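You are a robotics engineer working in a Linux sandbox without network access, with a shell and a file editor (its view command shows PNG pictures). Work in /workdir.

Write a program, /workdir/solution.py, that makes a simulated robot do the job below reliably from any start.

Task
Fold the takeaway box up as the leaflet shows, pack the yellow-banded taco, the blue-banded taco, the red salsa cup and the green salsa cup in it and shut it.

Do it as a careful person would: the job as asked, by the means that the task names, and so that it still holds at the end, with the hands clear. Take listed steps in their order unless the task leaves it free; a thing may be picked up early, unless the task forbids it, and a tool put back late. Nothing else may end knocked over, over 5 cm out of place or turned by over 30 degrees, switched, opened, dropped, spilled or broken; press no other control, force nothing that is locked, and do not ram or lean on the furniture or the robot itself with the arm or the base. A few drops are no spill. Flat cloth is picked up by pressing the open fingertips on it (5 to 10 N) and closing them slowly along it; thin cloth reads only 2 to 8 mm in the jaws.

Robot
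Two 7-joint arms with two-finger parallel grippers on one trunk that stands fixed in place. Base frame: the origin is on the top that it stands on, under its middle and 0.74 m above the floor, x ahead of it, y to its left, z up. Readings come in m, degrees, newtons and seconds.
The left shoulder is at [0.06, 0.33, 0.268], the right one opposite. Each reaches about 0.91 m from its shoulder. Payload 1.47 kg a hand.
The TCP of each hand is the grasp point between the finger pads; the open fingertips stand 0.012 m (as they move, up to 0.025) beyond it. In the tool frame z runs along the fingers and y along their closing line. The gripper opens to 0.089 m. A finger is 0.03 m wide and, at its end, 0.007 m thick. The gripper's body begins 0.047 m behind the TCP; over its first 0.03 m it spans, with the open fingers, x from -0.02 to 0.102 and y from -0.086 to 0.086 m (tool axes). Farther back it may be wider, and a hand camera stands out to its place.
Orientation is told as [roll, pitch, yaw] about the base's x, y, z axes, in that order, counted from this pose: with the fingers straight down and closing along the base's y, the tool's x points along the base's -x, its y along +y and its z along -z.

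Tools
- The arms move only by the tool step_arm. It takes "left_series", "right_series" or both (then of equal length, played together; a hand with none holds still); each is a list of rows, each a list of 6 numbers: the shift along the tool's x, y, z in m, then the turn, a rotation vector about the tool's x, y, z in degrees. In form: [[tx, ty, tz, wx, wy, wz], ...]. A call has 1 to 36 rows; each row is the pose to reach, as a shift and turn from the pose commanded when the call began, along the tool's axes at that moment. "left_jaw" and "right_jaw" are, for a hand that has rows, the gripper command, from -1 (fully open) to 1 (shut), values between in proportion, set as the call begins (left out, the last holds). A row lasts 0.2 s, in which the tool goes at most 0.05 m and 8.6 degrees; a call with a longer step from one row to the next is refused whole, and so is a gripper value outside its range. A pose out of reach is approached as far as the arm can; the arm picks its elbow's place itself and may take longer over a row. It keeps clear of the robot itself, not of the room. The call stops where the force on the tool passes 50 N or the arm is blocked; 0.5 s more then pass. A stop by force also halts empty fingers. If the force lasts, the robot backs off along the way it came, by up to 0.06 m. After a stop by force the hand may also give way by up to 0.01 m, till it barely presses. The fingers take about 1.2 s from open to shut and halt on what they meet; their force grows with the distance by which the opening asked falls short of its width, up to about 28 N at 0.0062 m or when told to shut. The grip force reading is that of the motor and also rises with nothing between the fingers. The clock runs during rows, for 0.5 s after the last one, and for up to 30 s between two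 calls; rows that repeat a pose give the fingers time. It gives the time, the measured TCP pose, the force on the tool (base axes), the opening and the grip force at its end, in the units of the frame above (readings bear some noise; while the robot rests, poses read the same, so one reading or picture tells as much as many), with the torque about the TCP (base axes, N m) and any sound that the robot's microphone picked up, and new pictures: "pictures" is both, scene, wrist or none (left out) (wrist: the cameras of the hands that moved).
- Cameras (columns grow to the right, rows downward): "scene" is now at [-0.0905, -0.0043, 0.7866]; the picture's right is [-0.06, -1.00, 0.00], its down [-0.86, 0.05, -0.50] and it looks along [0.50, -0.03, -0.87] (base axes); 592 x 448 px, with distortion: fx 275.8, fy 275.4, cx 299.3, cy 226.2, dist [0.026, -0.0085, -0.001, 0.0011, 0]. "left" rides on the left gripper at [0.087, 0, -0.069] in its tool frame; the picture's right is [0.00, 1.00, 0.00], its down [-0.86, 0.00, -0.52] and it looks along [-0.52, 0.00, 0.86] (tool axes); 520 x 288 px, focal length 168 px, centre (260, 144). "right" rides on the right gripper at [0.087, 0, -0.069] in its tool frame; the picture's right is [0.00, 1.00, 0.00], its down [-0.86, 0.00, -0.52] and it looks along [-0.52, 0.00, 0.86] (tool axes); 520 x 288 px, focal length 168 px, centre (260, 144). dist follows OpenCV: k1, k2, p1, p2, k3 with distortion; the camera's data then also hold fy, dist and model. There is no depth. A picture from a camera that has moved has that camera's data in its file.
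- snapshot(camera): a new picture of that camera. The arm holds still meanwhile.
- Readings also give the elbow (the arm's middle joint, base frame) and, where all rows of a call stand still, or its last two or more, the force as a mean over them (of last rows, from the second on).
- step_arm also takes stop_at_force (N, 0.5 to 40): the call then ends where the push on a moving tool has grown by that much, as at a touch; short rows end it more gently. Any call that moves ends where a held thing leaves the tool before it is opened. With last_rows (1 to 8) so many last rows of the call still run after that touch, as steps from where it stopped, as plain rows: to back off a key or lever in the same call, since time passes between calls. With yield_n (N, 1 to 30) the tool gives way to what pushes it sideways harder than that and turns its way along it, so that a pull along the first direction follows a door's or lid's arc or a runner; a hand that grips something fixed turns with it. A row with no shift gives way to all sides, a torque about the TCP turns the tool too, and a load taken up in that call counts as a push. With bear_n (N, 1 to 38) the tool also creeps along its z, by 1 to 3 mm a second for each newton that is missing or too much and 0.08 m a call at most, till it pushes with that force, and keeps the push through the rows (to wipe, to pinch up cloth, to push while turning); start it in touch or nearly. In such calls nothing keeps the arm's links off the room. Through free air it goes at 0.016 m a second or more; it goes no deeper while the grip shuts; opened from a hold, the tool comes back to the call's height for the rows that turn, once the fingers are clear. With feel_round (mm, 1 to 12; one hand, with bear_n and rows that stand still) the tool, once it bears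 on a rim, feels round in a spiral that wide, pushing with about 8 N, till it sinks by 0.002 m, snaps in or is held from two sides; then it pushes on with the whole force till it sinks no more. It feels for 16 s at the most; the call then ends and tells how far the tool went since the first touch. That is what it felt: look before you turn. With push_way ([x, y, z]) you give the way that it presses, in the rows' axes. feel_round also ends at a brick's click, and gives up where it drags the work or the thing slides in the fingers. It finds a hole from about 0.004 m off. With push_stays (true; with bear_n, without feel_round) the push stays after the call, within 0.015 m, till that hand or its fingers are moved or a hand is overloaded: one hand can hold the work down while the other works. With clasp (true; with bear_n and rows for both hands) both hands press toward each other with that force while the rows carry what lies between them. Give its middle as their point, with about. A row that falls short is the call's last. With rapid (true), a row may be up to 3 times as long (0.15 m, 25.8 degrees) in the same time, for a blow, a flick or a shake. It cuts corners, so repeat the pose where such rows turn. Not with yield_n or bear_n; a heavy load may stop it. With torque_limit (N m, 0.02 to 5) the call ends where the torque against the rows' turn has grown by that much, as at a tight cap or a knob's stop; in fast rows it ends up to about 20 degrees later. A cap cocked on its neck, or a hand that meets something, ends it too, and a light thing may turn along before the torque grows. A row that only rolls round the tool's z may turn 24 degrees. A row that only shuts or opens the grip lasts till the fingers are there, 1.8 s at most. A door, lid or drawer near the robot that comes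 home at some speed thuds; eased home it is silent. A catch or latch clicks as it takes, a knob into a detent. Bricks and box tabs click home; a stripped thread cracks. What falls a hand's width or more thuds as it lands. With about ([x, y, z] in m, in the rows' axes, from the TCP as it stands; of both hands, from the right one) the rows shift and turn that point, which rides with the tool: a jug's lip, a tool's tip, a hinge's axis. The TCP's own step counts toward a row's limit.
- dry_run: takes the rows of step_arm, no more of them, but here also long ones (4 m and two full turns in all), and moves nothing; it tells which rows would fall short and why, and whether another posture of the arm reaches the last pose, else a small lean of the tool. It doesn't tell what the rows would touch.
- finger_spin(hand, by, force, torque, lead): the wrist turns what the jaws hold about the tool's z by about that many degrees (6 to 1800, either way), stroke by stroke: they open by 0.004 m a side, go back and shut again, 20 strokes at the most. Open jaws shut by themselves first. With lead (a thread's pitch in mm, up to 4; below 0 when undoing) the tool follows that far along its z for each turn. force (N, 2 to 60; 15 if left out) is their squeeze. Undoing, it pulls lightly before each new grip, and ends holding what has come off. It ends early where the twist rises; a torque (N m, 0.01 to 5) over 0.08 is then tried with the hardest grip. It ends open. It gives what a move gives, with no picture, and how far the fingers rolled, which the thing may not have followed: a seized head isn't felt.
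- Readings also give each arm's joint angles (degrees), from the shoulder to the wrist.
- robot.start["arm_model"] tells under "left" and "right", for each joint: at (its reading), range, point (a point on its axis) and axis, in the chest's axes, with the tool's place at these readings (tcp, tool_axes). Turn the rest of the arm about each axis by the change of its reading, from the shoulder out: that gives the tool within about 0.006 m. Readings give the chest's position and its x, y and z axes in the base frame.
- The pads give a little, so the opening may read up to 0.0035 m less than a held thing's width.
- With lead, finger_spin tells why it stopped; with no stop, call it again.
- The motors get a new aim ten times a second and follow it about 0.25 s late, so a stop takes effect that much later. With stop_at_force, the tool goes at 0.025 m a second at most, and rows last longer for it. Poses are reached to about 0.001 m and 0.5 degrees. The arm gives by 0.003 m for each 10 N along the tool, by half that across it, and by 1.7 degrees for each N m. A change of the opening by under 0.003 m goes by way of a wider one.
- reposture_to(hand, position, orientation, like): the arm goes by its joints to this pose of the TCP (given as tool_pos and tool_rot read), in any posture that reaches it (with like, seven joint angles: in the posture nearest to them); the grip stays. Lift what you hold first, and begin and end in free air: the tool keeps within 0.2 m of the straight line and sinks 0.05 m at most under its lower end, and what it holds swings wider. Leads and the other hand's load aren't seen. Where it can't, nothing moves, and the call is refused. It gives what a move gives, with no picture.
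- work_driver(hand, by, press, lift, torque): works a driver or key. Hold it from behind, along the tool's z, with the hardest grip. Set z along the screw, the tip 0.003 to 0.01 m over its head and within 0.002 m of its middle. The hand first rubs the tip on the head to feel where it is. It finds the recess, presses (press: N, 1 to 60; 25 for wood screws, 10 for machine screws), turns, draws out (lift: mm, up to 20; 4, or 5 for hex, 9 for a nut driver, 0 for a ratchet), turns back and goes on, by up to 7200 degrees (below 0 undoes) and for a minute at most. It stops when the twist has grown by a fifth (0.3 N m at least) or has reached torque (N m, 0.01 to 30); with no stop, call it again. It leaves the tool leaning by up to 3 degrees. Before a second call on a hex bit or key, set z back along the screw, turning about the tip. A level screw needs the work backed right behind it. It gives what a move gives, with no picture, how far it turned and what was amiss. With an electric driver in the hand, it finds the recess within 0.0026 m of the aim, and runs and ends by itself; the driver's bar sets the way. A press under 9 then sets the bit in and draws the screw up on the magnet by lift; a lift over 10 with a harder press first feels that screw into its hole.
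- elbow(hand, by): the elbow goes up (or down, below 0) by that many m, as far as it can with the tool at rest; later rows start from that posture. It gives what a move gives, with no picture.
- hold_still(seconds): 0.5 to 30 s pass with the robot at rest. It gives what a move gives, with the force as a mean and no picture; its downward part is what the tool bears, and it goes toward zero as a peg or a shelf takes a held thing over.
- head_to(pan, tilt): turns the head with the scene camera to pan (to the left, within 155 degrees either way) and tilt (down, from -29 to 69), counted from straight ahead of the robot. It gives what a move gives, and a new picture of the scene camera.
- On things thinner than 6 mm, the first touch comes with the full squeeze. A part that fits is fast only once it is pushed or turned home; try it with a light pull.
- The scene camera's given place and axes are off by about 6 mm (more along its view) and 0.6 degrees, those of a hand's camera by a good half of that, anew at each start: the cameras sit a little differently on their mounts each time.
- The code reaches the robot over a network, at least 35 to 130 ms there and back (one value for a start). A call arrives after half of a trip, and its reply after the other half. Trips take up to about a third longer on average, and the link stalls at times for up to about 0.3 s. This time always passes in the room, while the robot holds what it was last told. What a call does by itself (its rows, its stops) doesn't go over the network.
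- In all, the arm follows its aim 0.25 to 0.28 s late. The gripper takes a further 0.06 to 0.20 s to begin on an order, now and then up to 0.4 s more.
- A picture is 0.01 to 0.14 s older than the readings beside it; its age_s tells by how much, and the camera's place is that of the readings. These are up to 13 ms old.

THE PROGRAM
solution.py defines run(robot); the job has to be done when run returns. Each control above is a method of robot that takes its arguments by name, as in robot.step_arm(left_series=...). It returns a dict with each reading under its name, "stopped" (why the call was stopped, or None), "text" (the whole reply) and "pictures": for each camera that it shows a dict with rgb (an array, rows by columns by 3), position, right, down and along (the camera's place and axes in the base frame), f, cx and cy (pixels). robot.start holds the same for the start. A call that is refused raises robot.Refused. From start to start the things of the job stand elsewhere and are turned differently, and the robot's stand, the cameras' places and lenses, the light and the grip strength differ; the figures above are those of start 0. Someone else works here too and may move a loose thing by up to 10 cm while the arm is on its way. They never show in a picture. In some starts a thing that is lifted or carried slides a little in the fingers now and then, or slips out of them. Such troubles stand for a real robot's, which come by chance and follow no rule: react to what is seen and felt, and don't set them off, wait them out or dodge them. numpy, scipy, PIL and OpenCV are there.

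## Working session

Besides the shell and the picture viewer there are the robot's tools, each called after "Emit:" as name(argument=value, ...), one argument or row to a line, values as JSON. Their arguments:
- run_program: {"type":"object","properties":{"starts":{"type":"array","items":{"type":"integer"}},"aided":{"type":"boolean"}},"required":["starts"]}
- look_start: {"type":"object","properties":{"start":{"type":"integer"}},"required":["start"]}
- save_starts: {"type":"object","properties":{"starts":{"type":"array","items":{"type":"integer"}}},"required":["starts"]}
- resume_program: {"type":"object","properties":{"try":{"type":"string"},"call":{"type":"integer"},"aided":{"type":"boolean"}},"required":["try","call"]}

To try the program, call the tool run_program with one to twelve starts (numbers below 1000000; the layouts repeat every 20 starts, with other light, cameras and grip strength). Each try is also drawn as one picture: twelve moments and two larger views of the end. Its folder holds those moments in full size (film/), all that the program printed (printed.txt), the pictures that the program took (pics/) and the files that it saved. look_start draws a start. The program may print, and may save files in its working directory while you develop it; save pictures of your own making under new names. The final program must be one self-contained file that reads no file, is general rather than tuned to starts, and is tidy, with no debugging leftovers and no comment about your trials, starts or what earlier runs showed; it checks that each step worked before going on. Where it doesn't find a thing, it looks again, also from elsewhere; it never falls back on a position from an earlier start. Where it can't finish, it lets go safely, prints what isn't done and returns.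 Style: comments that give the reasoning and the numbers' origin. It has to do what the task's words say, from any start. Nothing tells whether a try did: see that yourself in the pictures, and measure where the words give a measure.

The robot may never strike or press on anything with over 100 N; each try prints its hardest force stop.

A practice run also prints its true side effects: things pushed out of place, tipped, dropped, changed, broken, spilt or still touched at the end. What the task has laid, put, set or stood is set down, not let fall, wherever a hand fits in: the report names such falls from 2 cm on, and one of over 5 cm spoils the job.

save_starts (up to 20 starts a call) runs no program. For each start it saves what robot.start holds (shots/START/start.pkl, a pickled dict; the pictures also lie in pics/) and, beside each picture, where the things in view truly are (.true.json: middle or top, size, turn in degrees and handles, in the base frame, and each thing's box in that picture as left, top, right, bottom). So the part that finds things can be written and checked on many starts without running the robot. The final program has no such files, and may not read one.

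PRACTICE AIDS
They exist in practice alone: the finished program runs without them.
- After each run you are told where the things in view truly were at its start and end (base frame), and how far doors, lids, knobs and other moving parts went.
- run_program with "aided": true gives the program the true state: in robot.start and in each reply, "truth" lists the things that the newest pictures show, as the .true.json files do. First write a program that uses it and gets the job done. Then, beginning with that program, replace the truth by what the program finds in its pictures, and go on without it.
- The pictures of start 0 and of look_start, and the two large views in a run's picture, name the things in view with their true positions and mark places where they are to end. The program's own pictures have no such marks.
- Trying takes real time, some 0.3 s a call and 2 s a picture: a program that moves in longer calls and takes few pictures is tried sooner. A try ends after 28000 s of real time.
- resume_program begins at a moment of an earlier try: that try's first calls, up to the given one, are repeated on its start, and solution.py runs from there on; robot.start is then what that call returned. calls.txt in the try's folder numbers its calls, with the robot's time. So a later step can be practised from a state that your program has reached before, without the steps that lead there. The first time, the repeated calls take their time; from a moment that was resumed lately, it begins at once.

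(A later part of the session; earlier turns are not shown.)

```bash
cd /workdir; cat dev/base.py dev/card.py dev/plan.py
```

```text
import numpy as np, cv2, math, pickle, json, re
from scipy.spatial.transform import Rotation as Rot
R0 = np.diag([-1., 1., -1.])
HANDS=('left','right'); SIDE={'left':1,'right':-1}; OTHER={'left':'right','right':'left'}
MOCK=globals().get('MOCK',False)
_log=open('log.txt','w')
def log(*a):
    print(*[np.round(x,4).tolist() if isinstance(x,np.ndarray) else (round(x,4) if isinstance(x,float) else x) for x in a],file=_log,flush=True)
def rpy2R(r): return Rot.from_euler('xyz', r, degrees=True).as_matrix() @ R0
def R2rpy(R): return Rot.from_matrix(R @ R0).as_euler('xyz', degrees=True)
def rot(ax,deg): return Rot.from_euler(ax,deg,degrees=True).as_matrix()
def unit(v):
    v = np.asarray(v, float); return v / np.linalg.norm(v)
def cs(a): return np.array([math.cos(math.radians(a)),math.sin(math.radians(a))])
def reach(w): return math.sqrt(.055**2-(w/2-.009)**2)-.030
def jaw_of(w): return float(np.clip(1-2*w/.089,-1,1))
def axes(p): return Rot.from_rotvec([-p[5],p[4],0],degrees=True).as_matrix()@rpy2R([0,0,p[3]])
def rows_for(start,path):
    R=axes(start); rows=[]; last=np.zeros(3)
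    for p in path:
        turn=Rot.from_matrix(R.T@axes(p)).as_rotvec(degrees=True); other=turn*(1-360/max(np.linalg.norm(turn),1e-9))
        last=min(turn,other,key=lambda t:np.linalg.norm(t-last)); rows.append([*R.T@(p-start)[:3],*last])
    return rows
def W(h,w): return {h[0]+'w':w}
class Bot:
    def __init__(s, robot):
        s.r = robot; s.last = robot.start; s.ang={}; s.clicks=0; s.food={}
        if MOCK: robot.bot=s
        s.cmd = {h: s.pose(h) for h in HANDS}
        s.O=np.zeros(3); s.a=0.; s.th={}; s.unsure={h:True for h in HANDS}; s.note(robot.start)
    B=property(lambda s:rot('z',s.a))
    def meas(s, h): return np.array(s.last[h + '_tool_pos']), rpy2R(s.last[h + '_tool_rot'])
    def pose(s,h):
        p,R=s.meas(h); up=-R[:,2]; n=np.hypot(*up[:2]); lean=up[:2]/max(n,1e-9)*math.degrees(math.atan2(n,up[2]))
        F=axes([0,0,0,0,*lean]).T@R; yaw=-math.degrees(math.atan2(F[1,0],F[0,0]))
        az=math.degrees(math.atan2(p[1]-SIDE[h]*.33,p[0]-.06)); guess=az+SIDE[h]*(180+s.last[h+'_joint angles'][6])
        return np.r_[p,guess+(yaw-guess+180)%360-180,lean]
    def force(s,h): return s.B.T@np.array(s.last.get(h+'_mean force',s.last[h+'_force']))
    def tip(s,h):
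        p,R=s.meas(h); return s.B.T@(p+R[:,2]*reach(s.last[h+'_width'])-s.O)
    def P(s,tip,yaw,lx=0,ly=0,w=0.,off=(0,0,0)):
        p=np.r_[0,0,0,yaw+s.a,s.B[:2,:2]@[lx,ly]]
        p[:3]=s.O+s.B@np.array(tip,float)-axes(p)@(np.array([0,0,reach(w)])+off); return p
    def settle(s,h):
        if s.unsure[h]:
            F=np.array(s.last[h+'_force']); p=s.pose(h); R=axes(p); free=np.linalg.norm(F)<2
            if not free: p[:3]-=R@(R.T@F*[.0004,.0004,.0003])
            s.cmd[h]=p; s.unsure[h]=not free
    def move(s, left=None, right=None, lw=None, rw=None, v=0.045, w=8, hold=0, **kw):
        paths={h:p for h,p in (('left',left),('right',right)) if p is not None}
        for h in paths: s.settle(h)
        paths={h:[s.cmd[h]]+(p if isinstance(p,list) else [p]) for h,p in paths.items()}
        m=max(len(p) for p in paths.values())
        for p in paths.values(): p+= [p[-1]]*(m-len(p))
        dense={h:[] for h in paths}
        for i in range(1,m):
            n=1
            for p in paths.values():
                d=p[i]-p[i-1]; n=max(n,math.ceil(np.linalg.norm(d[:3])/v-1e-6),math.ceil(np.linalg.norm(d[3:])/w-1e-6))
            for h,p in paths.items(): dense[h]+=[p[i-1]+(p[i]-p[i-1])*k/n for k in range(1,n+1)]
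        for d in dense.values(): d+=[d[-1]]*hold
        N=len(next(iter(dense.values()))); pics=kw.pop('pictures',None); laden=kw.pop('laden',False)
        for i in range(0,N,36):
            a=dict(kw); before=dict(s.cmd)
            for h,d in dense.items():
                a[h+'_series']=rows_for(s.cmd[h],d[i:i+36])
                ww=lw if h=='left' else rw
                if ww is not None: a[h+'_jaw']=jaw_of(ww)
            if pics and i+36>=N: a['pictures']=pics
            s.last=s.r.step_arm(**a); s.clicks+=s.last['text'].count('click')
            for h,d in dense.items(): s.cmd[h]=d[i:i+36][-1]
            extra=[l for l in s.last['text'].split('\n') if l and not l.startswith(('t:','left_','right_','chest','head','left joints','right joints','stops so far'))]
            if extra: log('   !!',extra)
            cut=s.last['stopped'] or 'out of reach' in s.last['text']
            if cut or 'bear_n' in kw or 'yield_n' in kw:
                for h in (HANDS if s.last['stopped'] else dense): s.cmd[h]=s.pose(h); s.unsure[h]=True
            if cut and not laden and 'left the tool' in str(s.last['stopped']):
                row=i+int(re.search(r'row (\d+)',s.last['text']).group(1))-1
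                for h in HANDS: s.unsure[h]=False
                return s.move(**{h:dense[h][min(row,N-1):] if h in dense else [before[h]] for h in HANDS},lw=lw,rw=rw,pictures=pics,**kw)
            if cut: break
        s.note(s.last)
        return s.last
    def note(s,r):
        for t in r.get('truth') or []:
            s.th[t['name'].replace('takeaway box ','')]=t
            if t['name'].endswith(('taco','cup')) and not MOCK: s.food[t['name']]=np.r_[t['centre'][:2],t['yaw']]
    def repo(s, h, p):
        az=math.degrees(math.atan2(p[1]-SIDE[h]*.33,p[0]-.06))
        like=[-SIDE[h]*az,-10,0,130,0,60,SIDE[h]*(p[3]-az)-180]
        s.last = s.r.reposture_to(hand=h, position=list(map(float,p[:3])), orientation=list(map(float,R2rpy(axes(p)))), like=list(map(float,like))); s.cmd[h] = p; s.unsure[h]=False
        return s.last
    def frame(s):
        if MOCK and s.O.any(): return
        t=s.th['takeaway box']; s.O=np.array([t['centre'][0],t['centre'][1],0.]); a=t['yaw']-90
        pv=[np.array(s.th[n]['pivot']) for n in ('right outer wall','left outer wall') if n in s.th]
        if len(pv)==2:
            d=pv[0]-pv[1]; e=math.degrees(math.atan2(-d[0],d[1]))
            if abs(e-a)<.7: a=e
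        s.a=a; log('frame',s.O,a)
    def angles(s,r=None):
        r=r or s.last
        def ab(n):
            n=n.split()[2:]; sd={'right':'+','left':'-'}.get(n[0],'')
            return ''.join(w[0] for w in n[bool(sd):]).upper()+sd
        o=[f"{ab(t['name'])}={t['now']:.0f}" for t in sorted(r.get('truth') or [],key=lambda t:t['name']) if 'now' in t and abs(t['now'])>.5]
        bx=[(*t['centre'],t['yaw'],t['tilt']) for t in r.get('truth') or [] if t['name']=='takeaway box']
        return ' '.join(o)+f' box={bx}'.replace(' ','')
    def st(s,tag,*hs,brief=0):
        log(tag,f"t{s.last['t']}",*[f"{h[0].upper()}{np.round(s.tip(h)*1000,1).tolist()} F{np.round(s.force(h),1).tolist()} w{s.last[h+'_width']*1000:.0f} e{s.last.get(h+'_elbow',[0,0,0])[2]*100:.0f}".replace(', ',',') for h in hs], s.angles().replace('box',' box') if s.last.get('pictures') and not brief else '')
class Kin:
    def __init__(s, start, h):
        m=start['arm_model'][h]; C=np.array(start['chest axes']).T; c=np.array(start['chest position'])
        s.at=np.radians(m['at']); s.lo,s.hi=np.radians(m['range']).T
        s.pt=np.array(m['point'])@C.T+c; s.ax=np.array([unit(C@a) for a in m['axis']])
        s.tcp=C@m['tcp']+c; s.Rt=Rot.from_matrix(C@np.array(m['tool_axes']).T).as_matrix()
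    def fk(s,q):
        R=np.eye(3); t=np.zeros(3); pts=[]; axs=[]
        steps=Rot.from_rotvec(s.ax*(q-s.at)[:,None]).as_matrix()
        for p,a,S in zip(s.pt,s.ax,steps):
            pts.append(R@p+t); axs.append(R@a); t=t+R@(p-S@p); R=R@S
        return R@s.tcp+t,R@s.Rt,np.array(pts),np.array(axs)
    def track(s,q,pose,pull=None,n=60):
        q=q.copy()
        for i in range(n):
            p,R,pts,axs=s.fk(q)
            e=np.r_[pose[0]-p,.3*Rot.from_matrix(pose[1]@R.T).as_rotvec()]
            J=np.vstack([np.cross(axs,p-pts).T,.3*axs.T]); Ji=J.T@np.linalg.inv(J@J.T+1e-5*np.eye(6))
            d=Ji@e
            if pull is not None: d=d+.5*(np.eye(7)-Ji@J)@(pull-q)*np.array([1,1,1,1,1,1,1])
            m=np.abs(d).max(); q+=d*min(1,.2/max(m,1e-9))
            if m<1e-4: break
        return q
def _both(half): return half+[(x,-y) for x,y in half[::-1]]
# name: (parent, point on crease, direction away from the parent, outline); all in mm on the flat blank
BLANK={'base':(None,None,None,_both([(64,98.3),(-64,98.3)])),
 'front':('base',(64,0),(1,0),_both([(64,95),(121.3,95)])),
 'back':('base',(-64,0),(-1,0),_both([(-64,95),(-122.5,95)])),
 'lid':('back',(-122.5,0),(-1,0),_both([(-122.5,86.5),(-245.5,86.5)])),
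 'tuck':('lid',(-245.5,0),(-1,0),_both([(-245.5,84),(-279,84),(-292,79),(-297,66)]))}
for _s,_n in ((1,'+'),(-1,'-')):
    _m=lambda pts:[(x,y*_s) for x,y in pts]
    BLANK['outer'+_n]=('base',(0,98.3*_s),(0,_s),_m([(64,98.3),(64,156.3),(-64,156.3),(-64,98.3)]))
    BLANK['top'+_n]=('outer'+_n,(0,156.3*_s),(0,_s),_m([(61.5,156.3),(61.5,163.2),(-61.5,163.2),(-61.5,156.3)]))
    BLANK['inner'+_n]=('top'+_n,(0,163.2*_s),(0,_s),_m([(61.5,163.2),(58,218.5),(-58,218.5),(-61.5,163.2)]))
    BLANK['fear'+_n]=('front',(0,95*_s),(0,_s),_m([(67,95),(69,152),(104,152),(118,128),(121,95)]))
    BLANK['bear'+_n]=('back',(0,95*_s),(0,_s),_m([(-67,95),(-69,152),(-104,152),(-118,128),(-121,95)]))
    BLANK['wing'+_n]=('lid',(0,86.5*_s),(0,_s),_m([(-126,86.5),(-136,108),(-160,126),(-185,135),(-221,135),(-239,86.5)]))
def card_frames(ang):
    T={}
    for n,(par,pt,d,_) in BLANK.items():
        if par is None: T[n]=(np.eye(3),np.array([0,0,.0015])); continue
        R=Rot.from_rotvec(np.array([d[1],-d[0],0])*ang.get(n,0),degrees=True).as_matrix(); p=np.r_[pt,0]/1000
        Rp,tp=T[par]; T[n]=(Rp@R,tp+Rp@(p-R@p))
    return T
from scipy.spatial import cKDTree
def _fill(outline,step=8.):
    o=np.array(outline,np.float32); g=np.stack(np.meshgrid(*[np.arange(o[:,i].min(),o[:,i].max(),step) for i in (0,1)]),-1).reshape(-1,2)
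    rim=[np.linspace(a,c,int(np.linalg.norm(a-c)/step)+2) for a,c in zip(o,np.roll(o,1,0))]
    g=np.vstack([g[[cv2.pointPolygonTest(o,(float(x),float(y)),False)>0 for x,y in g]]]+rim)
    return np.c_[g,np.zeros(len(g))]/1000
DOTS={n:_fill(v[3]) for n,v in BLANK.items()}
def all_axes(P):
    lean=Rot.from_rotvec(np.c_[-P[:,5],P[:,4],0*P[:,0]],degrees=True)
    return (lean*Rot.from_rotvec(np.outer(P[:,3],[0,0,1]),degrees=True)).as_matrix()@R0
def hand_balls(w):
    t=reach(w); o=[]
    for s in (1,-1): o+=[(0,s*(w/2+.003),t-.012,.015),(0,s*(w/2+.006),t-.04,.016),(0,s*(w/2+.025),-.055,.02),(0,s*.028,-.065,.03)]
    o+=[(0,0,-.11,.05),(-.035,0,-.10,.028),(.092,0,-.086,.026),(.055,0,-.11,.02),(0,0,-.18,.04),(0,0,-.25,.055)]
    return np.array(o)
def balls(h,P,w,load=()):
    B=np.vstack([hand_balls(w)]+list(load)); C=P[:,None,:3]+np.einsum('nij,mj->nmi',all_axes(P),B[:,:3])
    wrist=C[:,13]; root=np.c_[np.tile(shoulder(h),(len(P),1)),np.maximum(wrist[:,2],.27)+.05]
    d=root-wrist; arm=wrist[:,None]+d[:,None]/np.linalg.norm(d,axis=1)[:,None,None]*np.array([.07,.14])[:,None]
    return np.concatenate([C,arm],1),np.r_[B[:,3],.055,.05]
def to_rod(C,a,c):
    a=np.array(a,float); d=np.array(c)-a; t=np.clip((C-a)@d/(d@d),0,1); return np.linalg.norm(C-a-t[...,None]*d,axis=-1)
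class Room:
    def __init__(s,b,h,w,load=(),skip=None):
        T=card_frames(b.ang); s.h,s.w,s.load,s.floor=h,w,load,-.01; k=OTHER[h]
        s.card=cKDTree(np.vstack([p@T[n][0].T+T[n][1] for n,p in DOTS.items()])@b.B.T+b.O)
        C,r=balls(k,b.cmd[k][None],b.last[k+'_width']); things=[np.c_[C[0],r]]
        for n,f in b.food.items():
            if n!=skip: things+=[np.r_[f[:2]+d*cs(f[2]),.013,.024] for d in ((-.032,0,.032) if 'taco' in n else (0,))]
        s.things=np.vstack(things)
    def gaps(s,P):
        C,r=balls(s.h,P,s.w,s.load); wrist=C[:,13]
        d=np.minimum(s.card.query(C,distance_upper_bound=.1)[0],(np.linalg.norm(C[:,:,None]-s.things[:,:3],axis=-1)-s.things[:,3]).min(-1))
        d=np.minimum(d,np.minimum(to_rod(C,(0,0,0),(-.03,0,.8))-.03,to_rod(C,(.045,0,0),(.045,0,.08))-.03))
        d=np.minimum(d,C[...,2]-s.floor)
        for k in HANDS: d[:,:-2]=np.minimum(d[:,:-2],to_rod(C[:,:-2],(*shoulder(k),0),(*shoulder(k),.3))-.072)
        v=wrist-np.r_[shoulder(s.h),.268]; far=np.linalg.norm(v,axis=1)
        roll=np.abs(P[:,3]-np.degrees(np.arctan2(v[:,1],v[:,0]))-180*SIDE[s.h])
        return np.minimum.reduce([(d-r).min(1),far-.215,.66-far,(175-roll)*.002])
def turn_lean(P,sign):
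    P=np.array(P,float); a=np.radians(P[...,3])*sign; x,y=P[...,4].copy(),P[...,5].copy()
    P[...,4],P[...,5]=np.cos(a)*x-np.sin(a)*y,np.sin(a)*x+np.cos(a)*y; return P
def route(room,p,q,laden=False,margin=.022):
    ends=turn_lean([p,q],-1); f=np.linspace(0,1,11)[1:,None]; scale=np.array([1,1,1,.001,.002,.002])
    def paths(V):
        K=np.concatenate([np.broadcast_to(ends[0],(len(V),1,6)),V,np.broadcast_to(ends[1],(len(V),1,6))],1)
        return K,turn_lean((K[:,:-1,None]+np.diff(K,axis=1)[:,:,None]*f).reshape(len(V),-1,6),1)
    def cost(V):
        K,P=paths(V); g=room.gaps(P.reshape(-1,6)).reshape(len(V),-1); legs=np.linalg.norm(np.diff(K,axis=1)*scale,axis=2)
        along=np.repeat(legs,len(f),1)/len(f)+.003
        return (along*(1+(np.maximum(0,margin-g)/.004)**2+laden*15*P[...,2])).sum(1),g
    best=ends[0]+(ends[1]-ends[0])*np.array([[1],[2]])/3; c,g=cost(best[None]); low,gap=c[0],g[0]
    rng=np.random.default_rng(0); straight=best; enough=min(.012,room.gaps(np.array([p,q])).min()-.002)
    for attempt in range(5 if gap.min()<margin else 0):
        mean=straight; spread=np.tile([.08,.08,.06,45,*[12*(not laden)]*2],(2,1))*(1+attempt/3)
        for i in range(14):
            V=mean+spread*rng.standard_normal((80,2,6)); c,g=cost(V); top=np.argsort(c)[:10]
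            mean=V[top].mean(0); spread=.5*spread+.5*V[top].std(0)
            if c[top[0]]<low: best,low,gap=V[top[0]],c[top[0]],g[top[0]]
        if gap.min()>=enough: break
    K,P=paths(best[None]); n=[max(1,int(abs(d)/15)+1) for d in np.diff(K[0,:,3])]
    return list(turn_lean(np.vstack([np.linspace(K[0,i],K[0,i+1],m+1)[1:] for i,m in enumerate(n)]),1)),gap.min()-enough
def travel(b,h,q,w=None,load=(),skip=None,**kw):
    b.settle(h); path,gap=route(Room(b,h,max(w or 0,b.last[h+'_width']),load,skip),b.cmd[h],q,len(load)>0)
    if gap<0: log('tight route',h,gap)
    return b.move(**{h:path},**({} if w is None else W(h,w)),laden=len(load)>0,**kw)
```

```bash
cd /workdir; cat dev/steps.py
```

```text
class GiveUp(Exception): pass
def need(ok,why):
    if not ok and not MOCK: raise GiveUp(why)
def N(h): return '+' if h=='left' else '-'
def shoulder(h): return np.array([.06,.33*SIDE[h]])
def lifted(p,dz): return p+[0,0,dz,0,0,0]
def watch_pose(b,h):
    s=SIDE[h]; p=np.array([0,0,0,225*s,15.5,15.5*s]); p[:3]=[max(b.O[0],.29)+.06,b.O[1]+.15*s,.18]-axes(p)[:,2]*reach(.089); return p
def to_watch(b,*order):
    for h in order or HANDS:
        if np.abs((b.cmd[h]-watch_pose(b,h))*[1,1,1,.002,.002,.002]).max()>.02: travel(b,h,watch_pose(b,h))
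def review(b,*order,**expect):
    b.ang.update(expect); to_watch(b,*order); b.move(**{h:b.cmd[h] for h in HANDS},lw=.089,rw=.089,hold=4); look(b)
def bear(b,k,N):
    give=np.array([.00042]*3 if b.last[k+'_width']<.05 else [0,0,.00018])
    for i in range(6):
        d=(b.force(k)-[0,0,N])*give
        if (np.abs(d)<=2.5*give).all() or MOCK: break
        if b.force(k)[2]<5: d[:2]=0
        p=b.cmd[k].copy(); p[:3]+=b.B@np.clip(d,-.006,.006); b.move(**{k:p},v=.003,hold=2)
    b.st(f'bear{i}',k)
def miss(b,h,want): return np.clip(want-b.pose(h),-.003,.003)*[1,1,1,0,0,0]
def press(b,h,seconds=12):
    b.st('press',h); b.last=b.r.hold_still(seconds=seconds)
def hold(b,k,p,N=20):
    n=min(N,18); d=unit([.06-p[0],.33*SIDE[k]-p[1]])*.00015*n
    b.move(**{k:lifted(p,.005)},hold=1); b.move(**{k:p+[*d,-n*.00033,0,0,0]},v=.003,hold=2); b.st('hold',k)
    need(b.meas(k)[0][2]<p[2]+.005,'holder did not get down')
    bear(b,k,N)
def unhold(b,k,then):
    p=b.pose(k); b.move(**{k:[p,lifted(p,.004)]},v=.006); b.move(**{k:[lifted(p,.05)]+then})
LEAD=np.array([-.015,0,0])
def pick_worker(b):
    def room(h):
        s=SIDE[h]; w=b.P([.08,.03*s,0],0)[:2]; k=b.P([-.03,.03*s,0],0)[:2]
        def d(p,a,c): t=np.clip((p-a)@(c-a)/((c-a)@(c-a)),0,1); return np.linalg.norm(p-a-t*(c-a))
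        return min(d(k,np.array([.06,.33*s]),w),d(w,np.array([.06,-.33*s]),k))
    return max(HANDS,key=room)
def front_wall(b):
    h=pick_worker(b); s=SIDE[h]; k=OTHER[h]; Y=.03*s; go=lambda p,**kw:b.move(**{h:p},**kw)
    Q=lambda x,z,lx=0:b.P([x,Y,z],180*s,lx,off=LEAD)
    H=lambda z:b.P([-.035,Y,z],0,-14,0,.089,off=(.015,0,0))
    travel(b,h,Q(.16,.06),w=0); travel(b,k,H(.05),w=.089)
    hold(b,k,H(.003),36)
    def edge(a,pre,below):
        c,s=cs(a); return (.064+.0573*c+.0015*s-pre,.0015+.0573*s-.0015*c-below)
    go([Q(.13,.03),Q(.128,.006)],hold=1); go(Q(.128,.002),v=.003,hold=1); dz=miss(b,h,Q(.128,.002))[2]
    go(Q(.128,.0003+dz),v=.003,hold=1); b.st('down',h); pre=.005
    for i in range(4):
        go(Q(.1213-pre,.0003+dz),v=.004,hold=2); b.st('push',k,h); short=17-b.force(h)[0]
        if short<2.5 or pre>.013 or MOCK: break
        pre+=min(.004,short*.00055)
    go([Q(*edge(a,pre,-.0005-dz)) for a in range(4,25,4)],hold=1,pictures=PICS); b.st('stroke1',k,h)
    go([Q(.13,.024),Q(.13,.006)],v=.01,hold=1); pre-=.003
    go(Q(.128,.0003+dz),v=.003,hold=1)
    go(Q(.1213-pre,.0003+dz),v=.004,hold=1); b.st('push',k,h)
    go([Q(*edge(a,pre,.003)) for a in range(8,41,4)],hold=1); b.st('stroke2',k,h)
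    go([Q(*edge(a,np.interp(a,[40,80],[pre,.003]),np.interp(a,[40,80],[.003,.010])),np.interp(a,[40,100],[0,21])) for a in range(48,89,8)],hold=1)
    def face(a,r=.047):
        c,s=cs(a); return (.064+r*c+.0015*s,.0015+r*s-.0015*c,np.interp(a,[40,100],[0,21]))
    go([Q(*face(a)) for a in range(96,161,8)],hold=2)
    press(b,h)
    go([Q(*face(a)) for a in range(150,69,-20)]+[Q(.12,.09)])
    unhold(b,k,[]); b.ang.update({'front':90,'fear+':-30,'fear-':-30}); review(b,h,k)
def work_place(b):
    x=max(b.edge-.028,.335 if b.ang.get('back',0)<60 else 0)
    def cost(y):
        dots=cKDTree(np.vstack(list(DOTS.values()))[:,:2]+[x,y])
        gaps=[dots.query(f[:2]+d*cs(f[2]))[0]-.022 for n,f in b.food.items() for d in ((-.032,0,.032) if 'taco' in n else (0,))]
        return abs(y)*.2+max([0]+[.03-g for g in gaps])
    return x,min(np.linspace(-.08,.08,17),key=cost)
def carry(b,x,y):
    h='left' if b.O[1]+y>0 else 'right'; s=SIDE[h]; go=lambda p,**kw:b.move(**{h:p},**kw)
    c,sn=cs(b.ang['front']); lean=min(90-b.ang['front'],6)
    G=lambda z:b.P([.0645+z*math.tan(math.radians(lean)),.03*s,z],270*s,lean)
    travel(b,h,G(.09),w=.04); go(G(.03),hold=1); go(G(.03),**W(h,0),hold=4); b.st('pinch',h)
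    O0=b.O.copy(); a0=b.a; path=[]
    for f in np.linspace(0,1,9)[1:]:
        b.O=O0+(np.array([x,y,0])-O0)*f; b.a=a0*(1-f); path.append(G(.03))
    go(path,v=.015,hold=1); b.st('moved',h)
    go(G(.03),**W(h,.04),hold=3); go(G(.10)); review(b,h,OTHER[h])
def crease_back(b):
    h='left' if b.O[1]>-.005 else 'right'; s=SIDE[h]; k=OTHER[h]; go=lambda p,**kw:b.move(**{h:p},**kw)
    def G(a,z=.025):
        c,sn=cs(a); lean=.42*a; cl,sl=cs(lean)
        return b.P([-.064+.1285*c-z*sl,.045*s,.128*sn+z*cl],270*s,-lean,0)
    H=lambda z:b.P([-.1,-.05*s,z+.004],-270*s,0,-16*s)
    travel(b,h,G(0,.09),w=.04); go(G(0),hold=1); go(G(0),**W(h,0),hold=4); b.st('pinch',h)
    travel(b,k,H(.04),w=0); hold(b,k,H(.003),16)
    go([G(a) for a in range(6,61,6)],hold=12,pictures=PICS); b.st('lift',k,h)
    go([G(a) for a in range(50,19,-10)],hold=1)
    unhold(b,k,[b.P([-.06,-.2*s,.16],-265*s)])
    go([G(a) for a in (12,6,0)],hold=1)
    go(G(0),**W(h,.04),hold=3); go(G(0,.1)); b.ang['back']=21; review(b,h,k)
def side_pose(b,s,u,z,lean,x=.06,lx=15,w=0.): return b.P([x,(.0983-u)*s,z],180*s,lx,lean*s,w,off=(0,-s*w/2,0))
def wait_pose(b,h): return side_pose(b,SIDE[h],-.15,.08,35)
def crease_top(b,h):
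    s=SIDE[h]; k=OTHER[h]; go=lambda p,**kw:b.move(**{h:p},**kw); x=min(b.edge-b.O[0]-.031,-.003)
    H=lambda z,y=.112:b.P([x,y*s,z],-180*s,0,-30*s,off=(0,s*.0045,0))
    travel(b,h,wait_pose(b,h),w=0); travel(b,k,H(.04),w=0); hold(b,k,H(.003),18)
    def arc(f):
        c,sn=cs(f); return side_pose(b,s,-.0615-.044*c-.005*sn,.0015+.044*sn-.005*c,50,.058)
    go([side_pose(b,s,-.15,-.02,50,.058),side_pose(b,s,-.105,-.02,50,.058)],v=.025,hold=1); b.st('under',k,h)
    go([arc(f) for f in range(-10,116,8)],hold=12,pictures=PICS); b.st('creased',k,h)
    go([arc(f) for f in range(100,39,-15)]+[side_pose(b,s,-.14,.03,50),wait_pose(b,h)])
    unhold(b,k,[]); b.ang['top'+N(h)]=50; review(b,k,h)
def back_wall(b):
    h='right' if b.O[1]>-.005 else 'left'; s=SIDE[h]; k=OTHER[h]; go=lambda p,**kw:b.move(**{h:p},**kw)
    def Q(x,z,y=.116,lx=0): return b.P([x,y*s,z],265*s,lx,-s*np.interp(x,[-.2,-.15],[4,0]),off=(0,s*.0045,0))
    H=lambda r:b.P([-.02,-s*(.1563+r*cs(62)[0]),.0015+r*cs(62)[1]],-180*s,0,-28*s)
    travel(b,k,H(.09),w=.04); travel(b,h,Q(-.255,.07),w=0)
    b.move(**{k:H(.028)},hold=1); b.move(**{k:H(.028)},**W(k,0),hold=4); b.move(**{k:lifted(H(.028),-.002)},hold=1); b.st('pinch',k)
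    def face(a,r):
        c,sn=cs(a); return np.array((-.064-r*c-.0015*sn,.0015+r*sn-.0015*c))
    go([Q(-.25,.018)]+[Q(*(face(a,.17)-[.0085,np.interp(a,[45,70],[.037,.025])])) for a in range(18,91,6)],hold=1,pictures=PICS); b.st('edge',h)
    go([Q(*face(a,r),lx=l) for a,r,l in ((90,.14,0),(98,.14,-4),(106,.14,-8),(114,.135,-12),(122,.125,-15),(128,.11,-15))],hold=1)
    go([Q(*face(a,r),y,l) for a,r,y,l in ((128,.10,.06,-15),(130,.085,.04,-15),(132,.07,.04,-15),(134,.057,.04,-12),(138,.047,.04,-8),(146,.047,.04,-4),(154,.047,.04,0),(158,.047,.04,0))],hold=2)
    press(b,h)
    go([Q(*face(a,r),.04,l) for a,r,l in ((140,.05,-5),(130,.07,-12),(120,.11,-15),(105,.16,-15))]+[Q(-.11,.2,.06,-10),Q(-.11,.2,.2),Q(0,.15,.24)])
    b.move(**{k:b.cmd[k]},**W(k,.04),hold=3); b.move(**{k:H(.10)}); b.ang.update({'back':88,'bear+':-14,'bear-':-14}); review(b,k,h)
def base_pose(b,k,z): return b.P([-.011,.047*SIDE[k],z+.0036],270*SIDE[k],13,14*SIDE[k])
def take_base(b,k):
    travel(b,k,base_pose(b,k,.10)+[.02,0,0,0,0,0],w=0); b.move(**{k:base_pose(b,k,.03)}); hold(b,k,base_pose(b,k,.003))
def leave_base(b,k): unhold(b,k,[base_pose(b,k,.11)+[.02,0,0,0,0,0]])
def fold_ear(b,h,f):
    s=SIDE[h]; go=lambda p,**kw:b.move(**{h:p},**kw); name=('fear' if f>0 else 'bear')+N(h); top=158 if f>0 else 155
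    def at(a,d=.037,z=.031):
        ca,sa=cs(a); p=[f*(.064-d*sa+.006*ca),s*(.095+d*ca+.006*sa),z]
        if f>0: return b.P(p,270*s,0,8*s,off=LEAD)
        return b.P(p,np.interp(a,[70,130],[270,215])*s,np.interp(a,[-40,25,70,130],[12,12,28,24]),np.interp(a,[35,80,120],[30,10,0])*s,off=LEAD)
    a0=min(b.ang[name],0)-32
    if f>0: travel(b,h,at(a0,.07,.08),w=0); go(at(a0,.07))
    else: travel(b,h,at(a0+15,.095,.06),w=0); go(at(a0+5,.08))
    go([at(a0+10,.045)]+[at(a) for a in np.linspace(a0+25,top,15)],hold=2); press(b,h,5)
    go([at(a) for a in np.linspace(top,75,5)]+[at(65,.045,.035),at(65,.06,.09)]); b.ang[name]=86; b.ang['front' if f>0 else 'back']=82
def ears(b,h):
    k=OTHER[h]; take_base(b,k)
    for f,n in ((-1,'bear'),(1,'fear')):
        if b.ang[n+N(h)]<65: fold_ear(b,h,f)
    leave_base(b,k); review(b,h,k)
def square_walls(b,h):
    s=SIDE[h]; go=lambda p,**kw:b.move(**{h:p},**kw)
    def back(a,y=.116): c,sn=cs(a); return b.P([-.064-.135*c-.0015*sn,y*s,.0015+.135*sn],265*s,-4,20*s,off=(0,s*.0045,0))
    a=b.ang['back']-12; travel(b,h,back(a,.18),w=0); go([back(a),back(98)],v=.015,hold=3,pictures=PICS); b.st('square',h); go([back(76),back(76,.18)],v=.025); b.ang['back']=87
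    front=lambda x,z=.04:b.P([x,.06*s,z],180*s,5,0,off=LEAD)
    travel(b,h,front(.10,.06)); go(front(.08)); go(front(.060),v=.006,hold=3,pictures=PICS); b.st('square',h); go(front(.10,.06),v=.02,pictures=PICS); b.st('after',h); b.ang['front']=89
def fold_side(b,h):
    s=SIDE[h]; k=OTHER[h]; go=lambda p,**kw:b.move(**{h:p},**kw); b.clicks=0
    Q=lambda u,z,lean,w=0.:side_pose(b,s,u,z,lean,.008,9,w)
    def arc(a):
        c,sn=cs(a); return side_pose(b,s,-.048*c-.005*sn,.0015+.048*sn-.005*c,np.interp(a,[20,80],[55,46]),.058)
    take_base(b,k)
    if not b.locked[k]: square_walls(b,h)
    travel(b,h,wait_pose(b,h),w=0)
    go([side_pose(b,s,-.14,-.018,55,.058),side_pose(b,s,-.052,-.018,55,.058)],v=.025,hold=1)
    go([arc(a) for a in np.linspace(-6,86,12)],hold=8,pictures=PICS); b.st('up',k,h)
    def span(slope,r,z,short,back=0):
        t=math.tan(math.radians(short)); d=np.array([.0072-(.062-z)*t,.062-z])+r*cs(slope); w=np.hypot(*d)
        return Q(-.0022-z*t-back,z,math.degrees(math.atan2(d[1],d[0])),w),w
    go([arc(a) for a in (70,50)]+[Q(-.075,.04,46)],hold=1)
    p,w=span(24,.043,.046,5,.1); go(p,**W(h,w),hold=2)
    p=span(24,.043,.046,5)[0]; go(p,v=.015,hold=2,pictures=PICS); b.st('in',h); bias=miss(b,h,p)*[0,1,0,0,0,0]
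    for at in ((0,.043,.039,5),(-20,.043,.033,5),(-38,.044,.026,4),(-53,.047,.018,3),(-66,.052,.012,2)):
        p,w=span(*at); go(p+bias,**W(h,w),v=.006,hold=2,pictures=PICS); b.st('down',h)
    pinch=lambda lean=0:Q(-.0015,.012,lean,.01)
    go(pinch(),**W(h,0),hold=5,pictures=PICS); b.st('pinch',k,h)
    for i in range(3):
        if b.last[h+'_width']<.0115: break
        go([pinch(10),pinch(10),pinch()],w=3,hold=2,pictures=PICS); b.st('rock',k,h)
    shut=b.last[h+'_width']<.0115
    go(pinch(),**W(h,.03),hold=3); go([Q(-.0015,.09,0,.01)],v=.025)
    if shut:
        T=lambda z:b.P([-.008,.0935*s,z],180*s,9,0)
        go(T(.09),**W(h,0),hold=2); go(T(.068)); go(T(.056),v=.003,hold=2,pictures=PICS); b.st('press',k,h); go([T(.10)])
    log('clicks',b.clicks); b.locked[h]=b.clicks>=2 or MOCK
    leave_base(b,k); n=N(h); b.ang.update({'outer'+n:90,'top'+n:85,'inner'+n:95,'fear'+n:90,'bear'+n:90,'front':85,'back':85}); review(b,h,k)
```

```bash
cd /workdir; cat dev/food.py dev/lid.py dev/eyes_truth.py dev/main.py; cat dev/mk.sh dev/lg.sh dev/calls.py
```

```text
FOOD={'yellow-banded taco':(-.004,-.040),'blue-banded taco':(-.004,.013),'red salsa cup':(-.029,.042),'green salsa cup':(.021,.042)}
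def azimuth(h,p):
    d=p[:2]-shoulder(h); return math.degrees(math.atan2(d[1],d[0]))
def grasp_pose(h,xy,z,cam,beta,gamma,w):
    az=azimuth(h,np.array(xy)); mid=az+180*SIDE[h]; yaw=mid+(cam+180-mid+180)%360-180
    p=np.r_[0,0,0,yaw,beta*cs(cam)+gamma*cs(cam+90)]; p[:3]=np.r_[xy,z]-axes(p)[:,2]*reach(w); return p
def in_reach(b,h,path):
    rows=rows_for(b.cmd[h],path)
    if MOCK: return True
    r=b.r.dry_run(**{h+'_series':rows}); ok='fall short' not in r['text']
    if not ok: log('  dry',r['text'][:130])
    return ok
def grasps(b,h,name,z,w):
    f=b.food[name]; taco='taco' in name; out=[]
    for cam in (f[2],f[2]+180) if taco else range(0,360,15):
        for beta in (12,20,28):
            for gamma in ((0,-8,8,-15,15) if taco else (0,)):
                out.append((cam,beta,gamma,grasp_pose(h,f[:2],z,cam,beta,gamma,w)))
    room=Room(b,h,w+.024,skip=name); P=np.array([o[3] for o in out]); room.floor=-.1
    gap=np.minimum(room.gaps(P),room.gaps(P+[0,0,.09,0,0,0]))
    cost=[beta+3*abs(gamma)+2000*max(0,.03-g)+.05*abs(p[3]-180*SIDE[h]) for (cam,beta,gamma,p),g in zip(out,gap)]
    return [(cost[i],*out[i]) for i in np.argsort(cost)]
def fetch(b,name):
    h='left' if b.food[name][1]>0 else 'right'; x,y=FOOD[name]
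    s=SIDE[h]; go=lambda p,**kw:b.move(**{h:p},**kw); taco='taco' in name
    w=.039 if taco else .045; z=.009 if taco else .016
    travel(b,OTHER[h],rest_pose(b,OTHER[h]))
    for tries in range(4):
        for cost,cam,beta,gamma,p in grasps(b,h,name,z,w)[:8]:
            zz=z+.02*math.sin(math.radians(abs(gamma))); p=lifted(p,zz-z)
            path,gap=route(Room(b,h,w+.024),b.cmd[h],lifted(p,.09))
            if in_reach(b,h,path+[p]): break
        log('grasp',name,cost,cam,beta,gamma,gap); was=b.food[name].copy()
        go(path,**W(h,w+.024),hold=1); look_food(b,h,name)
        if np.linalg.norm(b.food[name][:2]-was[:2])<.012 and (not taco or abs((b.food[name][2]-was[2]+90)%180-90)<12): break
    if taco: cam+=(b.food[name][2]-cam+90)%180-90
    p=grasp_pose(h,b.food[name][:2],zz,cam,beta,gamma,w)
    go([lifted(p,.05),p],v=.03,hold=1); ask=w-.0012; want=7 if taco else 14
    for i in range(8):
        go(p,**W(h,ask),hold=4,laden=True); F=b.last[h+'_grasp_force']; log('ask',ask,b.last[h+'_width'],F)
        if F>want-2 or MOCK:
            go(lifted(p,.012),v=.006,hold=3,laden=True); F=b.last[h+'_grasp_force']; b.st('lift',h); log(F)
            if F>want-3 or MOCK: break
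            go(p,v=.006,laden=True)
        go(p,**W(h,w+.009),hold=2); ask-=min((want-F)/3500,.0015 if taco else .003)
    go(lifted(p,.03),v=.015,laden=True)
    dz=zz+.003; c=axes(p).T@(np.r_[b.food[name][:2],.014]-p[:3])
    load=[np.r_[c+d*axes(p).T@np.r_[cs(cam),0],.02] for d in ((-.035,0,.035) if taco else (0,))]
    D=lambda up:b.P([x,y,dz+up],180*s,beta,gamma,w)
    travel(b,h,D(.08),load=load,skip=name,v=.03,hold=1,pictures=PICS); b.st('over',h); log(b.last[h+'_grasp_force'])
    go(D(.001),v=.015,hold=1,laden=True); b.st('down',h)
    go(D(.001),**W(h,w+.007),hold=3)
    go([D(.11)],v=.03); b.food[name]=np.r_[b.P([x,y,0],0)[:2],b.a]; review(b,h,OTHER[h]); show_food(b)
def show_food(b): log([(n[:3],np.round(b.B.T@(b.th[n]['centre']-b.O)*1000).tolist(),b.th[n]['yaw'],b.th[n]['tilt']) for n in b.food])
def push_tacos(b,h):
    s=SIDE[h]; go=lambda p,**kw:b.move(**{h:p},**kw)
    Q=lambda y,z:b.P([-.004,y,z],180*s,12,0)
    travel(b,OTHER[h],rest_pose(b,OTHER[h]))
    travel(b,h,Q(.053,.10),w=0); go(Q(.053,.012),v=.03); go(Q(.0135,.012),v=.008,hold=1); b.st('push',h)
    go([Q(.02,.012),Q(.02,.11)],v=.03); review(b,h,OTHER[h]); show_food(b)
def rest_pose(b,h): return watch_pose(b,h)+[0,.08*SIDE[h],0,0,0,0]
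def pose_of(p,R,near):
    up=-R[:,2]; n=np.hypot(*up[:2]); lean=up[:2]/max(n,1e-9)*math.degrees(math.atan2(n,up[2]))
    F=axes([0,0,0,0,*lean]).T@R; yaw=-math.degrees(math.atan2(F[1,0],F[0,0]))
    return np.r_[p,near+(yaw-near+180)%360-180,lean]
def tuck_pose(b,k,T,L=0,out=0.,phi=35,y=.015):
    s=SIDE[k]; R,t=card_frames(dict(b.ang,lid=L,tuck=T))['tuck']; c,sn=cs(phi)
    z=np.array([c,-s*sn,0]); x=np.array([sn,s*c,0]); A=b.B@R@np.c_[x,np.cross(z,x),z]
    tip=b.O+b.B@(R@np.array([-.2455-.016,s*y,0])+t)
    return pose_of(tip-A[:,2]*(reach(0)+out),A,270*s+b.a)
def take_tuck(b,k):
    travel(b,k,tuck_pose(b,k,0,out=.07),w=.04); b.move(**{k:tuck_pose(b,k,0)},hold=1); b.move(**{k:tuck_pose(b,k,0)},**W(k,0),hold=4); b.st('pinch',k)
def leave_tuck(b,k,T=0):
    b.move(**{k:b.cmd[k]},**W(k,.04),hold=3); b.move(**{k:tuck_pose(b,k,T,out=.07)})
def fold_wing(b,h,top=168,seconds=10):
    s=SIDE[h]; k=OTHER[h]; go=lambda p,**kw:b.move(**{h:p},**kw); R,t=card_frames(dict(b.ang,lid=0))['lid']
    def at(a,u=.038,r=.08):
        c,sn=cs(a); p=R@np.array([-.1225-r,s*(.0865+u*c+.0015*sn),u*sn-.0015*c])+t
        p+=[np.interp(a,[75,105],[-.008,.008]),.015*s,0]
        return b.P(p,270*s,np.interp(a,[0,60,120,160],[-3,0,24,32]),s*np.interp(a,[0,90,160],[8,16,10]))
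    take_tuck(b,k); travel(b,h,lifted(at(-30,.045),.07),w=0)
    go([at(-30,.04)]+[at(a,np.interp(a,[0,40],[.033,.038])) for a in np.linspace(-12,top,23)],hold=2)
    press(b,h,seconds=seconds)
    go([at(a) for a in np.linspace(top,70,8)]+[at(62,.06),lifted(at(62,.07),.03)]); b.ang['wing'+N(h)]=95
    leave_tuck(b,k); review(b,h,k)
def crease_tuck(b,k='left',top=102):
    go=lambda p,**kw:b.move(**{k:p},**kw)
    travel(b,OTHER[k],rest_pose(b,OTHER[k])); take_tuck(b,k)
    go([lifted(tuck_pose(b,k,T),-.003) for T in np.linspace(0,top,15)],hold=2)
    press(b,k,seconds=6)
    go([tuck_pose(b,k,T) for T in np.linspace(top,55,7)],hold=1); leave_tuck(b,k,55); b.ang['tuck']=55; review(b,k,OTHER[k])
def shut(b,h='left'):
    s=SIDE[h]; k=OTHER[h]; w=.062; bias=np.zeros(6); T0=b.ang['tuck']; e0=180-b.ang['back']-b.ang['lid']
    def go(path,**kw):
        b.move(**{h:[p+bias for p in path]},pictures=PICS,hold=2,**kw); bias[:2]+=np.clip(path[-1]-b.pose(h),-.003,.003)[:2]; b.st('shut',h,k,brief=1); trace(b)
    def H(e): return np.array([-.064,.0015])+.0585*cs(np.interp(e,[82,92],[89,180-b.ang['back']]))
    def F(c,lean,ly=0): return b.P([c[0],.012*s,c[1]],270*s,lean,ly*s,w,off=(0,s*w/2,0))
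    def C(e,T,d=.035): return H(e)+.123*cs(e)+d*cs(e-T)+.0015*cs(e-T+90)
    def at(e,T): return F(C(e,T,np.interp(e,[55,80],[.035,.030])),np.interp(e,[18,22,27,32,38,45,55,70,95],[16,12,8,4.5,2,0,0,-6,-10]),np.interp(e,[25,50],[3,8]))
    S=lambda x,z,y=.012:b.P([x,-y*s,z],0,-13,-8*s,.05,off=(-.015,0,0))
    travel(b,k,rest_pose(b,k)); travel(b,h,lifted(at(e0,T0-5),.04),w=w)
    go([at(e0,T0-5),at(e0-5,T0+3)],v=.01)
    for e,T in ((80,8),(70,12),(62,16),(55,22)): go([at(e,T0+T)],v=.01)
    b.ang.update(back=91,lid=34,tuck=75)
    travel(b,k,S(-.08,.035,.02),w=.05)
    b.move(**{k:S(-.066,.028)},hold=1); b.move(**{k:b.cmd[k]+(b.cmd[k]-b.pose(k))*[1,1,0,0,0,0]},hold=1); b.st('stop',k)
    b.ang.update(lid=70); b.O=b.O+b.B@[-.0025,0,0]
    go([at(50,86),at(45,97)],v=.012)
    go([at(38,108)],v=.012); go([at(32,114)],v=.012)
    go([at(27,116)],v=.006); go([at(22,115)],v=.006); go([at(18,111)],v=.006)
    c=C(18,106)
    go([F(c+[.001,.002],9),F(c+[.006,.002],3)],w=2.5)
    go([F(c+[.014,.001],0),F([c[0]+.02,.061],0)],v=.003)
    go([F([c[0]+.02,.056],0)],v=.002)
    press(b,h,seconds=15)
    b.move(**{h:[F(c+[.02,.02],0),F(c+[.03,.08],10,10)]},v=.01); b.move(**{k:[S(-.08,.035),S(-.08,.09,.03)]})
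    b.ang.update(lid=90,tuck=90); review(b,h,k)
PICS='both'
NAMES={'front wall':'front','back wall':'back','lid':'lid','tuck flap':'tuck'}
for _s,_n in (('right ','+'),('left ','-')): NAMES.update({_s+k:v+_n for k,v in {'front ear':'fear','back ear':'bear','outer wall':'outer','wall top':'top','inner wall':'inner','lid wing':'wing'}.items()})
EDGES={(277,38):.402,(256,61):.391,(255,-86):.403,(226,87):.403,(273,63):.402,(250,51):.398,(182,-67):.356,(276,55):.396,(259,98):.394,(252,30):.411,(244,46):.411,(169,-104):.355,(235,66):.377,(248,20):.404,(243,103):.394,(200,-49):.374,(250,114):.402,(251,46):.406,(251,105):.400,(209,-59):.407}
LOOKS=[]
def record(b,kind):
    LOOKS.append(dict(kind=kind,edge=getattr(b,'edge',.397),locked=dict(b.locked),t=b.last['t'],O=b.O.copy(),a=b.a,ang=dict(b.ang),food=dict(b.food),truth=b.last.get('truth'),cmd=dict(b.cmd),meas={h:(b.meas(h),b.last[h+'_width']) for h in HANDS},pics={c:{k:v for k,v in p.items() if k!='rgb'} for c,p in b.last['pictures'].items()}))
    if not MOCK: pickle.dump(LOOKS,open('looks.pkl','wb'))
def look(b,kind='box'):
    b.move(**{h:b.cmd[h] for h in HANDS},pictures='both'); record(b,kind); b.st('look')
    if MOCK and b.O.any(): return
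    b.frame()
    for t in b.last.get('truth') or []:
        if 'now' in t: b.ang[NAMES[t['name'].replace('takeaway box ','')]]=t['now']
        if 'back ear' in t['name']: b.ang['back']=math.degrees(math.atan2(t['axis'][2]*(1 if 'left' in t['name'] else -1),(b.B.T@t['axis'])[0]*(-1 if 'left' in t['name'] else 1)))
    log({n:round(v) for n,v in b.ang.items() if abs(v)>.5})
    for n,t in b.th.items():
        if n in FOOD: b.food[n]=np.r_[t['centre'][:2],t['yaw']]
def look_food(b,h,name):
    b.move(**{h:b.cmd[h]},pictures='both'); record(b,name)
def survey(b):
    b.ang={n:0 for n in BLANK}; b.O=np.array([.25,0,0]); b.move(**{h:b.cmd[h] for h in HANDS})
    order=sorted(HANDS,key=lambda h:SIDE[h]*b.cmd[h][1])
    for h in order: travel(b,h,np.array([.40,.28*SIDE[h],.26,180*SIDE[h],0,0]))
    if not MOCK: b.last=b.r.head_to(pan=0,tilt=62)
    b.O=np.zeros(3); look(b,'survey')
    b.edge=EDGES[min(EDGES,key=lambda k:np.linalg.norm(np.array(k)/1000-b.O[:2]))]-.005
    b.move(**{h:np.array([.31,b.O[1]/2+.15*SIDE[h],.17,270*SIDE[h],0,15*SIDE[h]]) for h in HANDS}); look(b,'survey')
    review(b)
def restore(b):
    import glob; best=None
    for f in sorted(glob.glob('/workdir/runs/*/looks.pkl')):
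        try: L=pickle.load(open(f,'rb'))
        except Exception: continue
        for l in L:
            d=abs(l['t']-b.last['t'])+100*np.linalg.norm(l['meas']['left'][0][0]-b.meas('left')[0])
            if best is None or d<best[0]-1e-6: best=(d,l,L,f)
    d,l,L,f=best; log('restore',f,d)
    LOOKS.extend(k for k in L if k['t']<l['t'])
    b.O,b.a,b.ang,b.food,b.edge=l['O'],l['a'],l['ang'],l['food'],l.get('edge',.406); b.locked.update(l.get('locked',{})); look(b)
def trace(b):
    T={t['name'].replace('takeaway box ',''):t for t in b.last.get('truth') or []}; o=[]
    F=lambda p:np.round((b.B.T@(np.array(p)-b.O))*1000).astype(int).tolist()
    if 'takeaway box' in T: o.append(f"box{F(T['takeaway box']['centre'])}")
    if 'tuck flap' in T:
        t=T['tuck flap']; p=np.array(t['pivot']); d=unit(np.array(t['handles'][0])-p); o.append(f"crease{F(p)[::2]} edge{F(p+d*.0515)[::2]} T{t['now']:.0f}")
    for n in ('lid','front wall','back wall'):
        if n in T: o.append(f"{n[0]}{T[n]['now']:.0f}")
    log('     ',*o)
PICS='both'
def until(b,what,done,step,tries=3):
    for i in range(tries):
        if done(): return
        log('====',what,i); step()
    need(done(),what)
def at_edge(b):
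    x,y=work_place(b)
    until(b,'carry',lambda:abs(b.O[0]-x)<.007 and abs(b.O[1]-y)<.02 and abs(b.a)<4,lambda:carry(b,x,y))
def fold_box(b):
    A=b.ang
    until(b,'front wall',lambda:A['front']>72,lambda:front_wall(b))
    until(b,'back crease',lambda:A['back']>14,lambda:(at_edge(b),crease_back(b)))
    for h in ('right','left'): until(b,'wall top',lambda:A['top'+N(h)]>35,lambda:(at_edge(b),crease_top(b,h)))
    until(b,'back wall',lambda:A['back']>76,lambda:back_wall(b))
    for h in ('left','right'): until(b,'ears',lambda:min(A['fear'+N(h)],A['bear'+N(h)])>65,lambda:(at_edge(b),ears(b,h)))
    for h in ('right','left'): until(b,'side',lambda:b.locked[h],lambda:(at_edge(b),fold_side(b,h)),1)
def pack(b):
    x=min(b.O[0],max(b.edge-.06,.315)); y=b.O[1]
    until(b,'carry',lambda:abs(b.O[0]-x)<.01 and abs(b.a)<4,lambda:carry(b,x,y))
    for name in FOOD:
        until(b,name,lambda:np.abs((b.B.T@(np.r_[b.food[name][:2],0]-b.O))[:2]/[.06,.085]).max()<1,lambda:fetch(b,name))
        if name=='blue-banded taco' and (b.B.T@(np.r_[b.food[name][:2],0]-b.O))[1]>-.008: push_tacos(b,'right')
def close(b):
    A=b.ang
    for h in HANDS: until(b,'wing',lambda:A['wing'+N(h)]>87,lambda:fold_wing(b,h))
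    until(b,'tuck',lambda:A['tuck']>40,lambda:crease_tuck(b))
    until(b,'shut',lambda:A['lid']+A['back']>175,lambda:shut(b),1)
def run(robot):
    b=Bot(robot); b.locked={h:False for h in HANDS}
    try: (restore if robot.start['t']>1 else survey)(b); fold_box(b); pack(b); close(b); log('DONE')
    except GiveUp as e: log('GIVE UP',e); print('gave up',e)
cd /workdir; cat dev/base.py dev/card.py dev/plan.py dev/steps.py dev/food.py dev/lid.py dev/eyes_truth.py dev/main.py > solution.py
[ -n "$1" ] && python3 dev/mock.py $1 solution.py -v 2>&1 | grep -E "BAD|Error|line " | grep -v "{'jl': -\?[0-9]*}" | cut -c1-${2:-200}
true
R=${1:-$(ls -d /workdir/runs/* | tail -1)}; grep -v "^frame\|^look\|^hold" $R/log.txt | sed -E "s/ box=.*//; s/'//g; s/: /:/g; s/ e[0-9]+//g" | cut -c1-190
import sys,re
r=sys.argv[1]; L=open(f'/workdir/runs/{r}/log.txt').read().split('\n'); C=open(f'/workdir/runs/{r}/calls.txt').read().split('\n')
T={}
for c in C:
    m=re.match(r'\s*(\d+)\D.*?([\d.]+) s',c)
    if m: T[float(m.group(2))]=int(m.group(1))
last=None;o=[]
for l in L:
    if l.startswith('look t'): last=float(l.split()[1][1:])
    if l.startswith('====') and last: o.append(f"{l[5:]}@{T[min(T,key=lambda t:abs(t-last))]}")
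print('; '.join(o))
```

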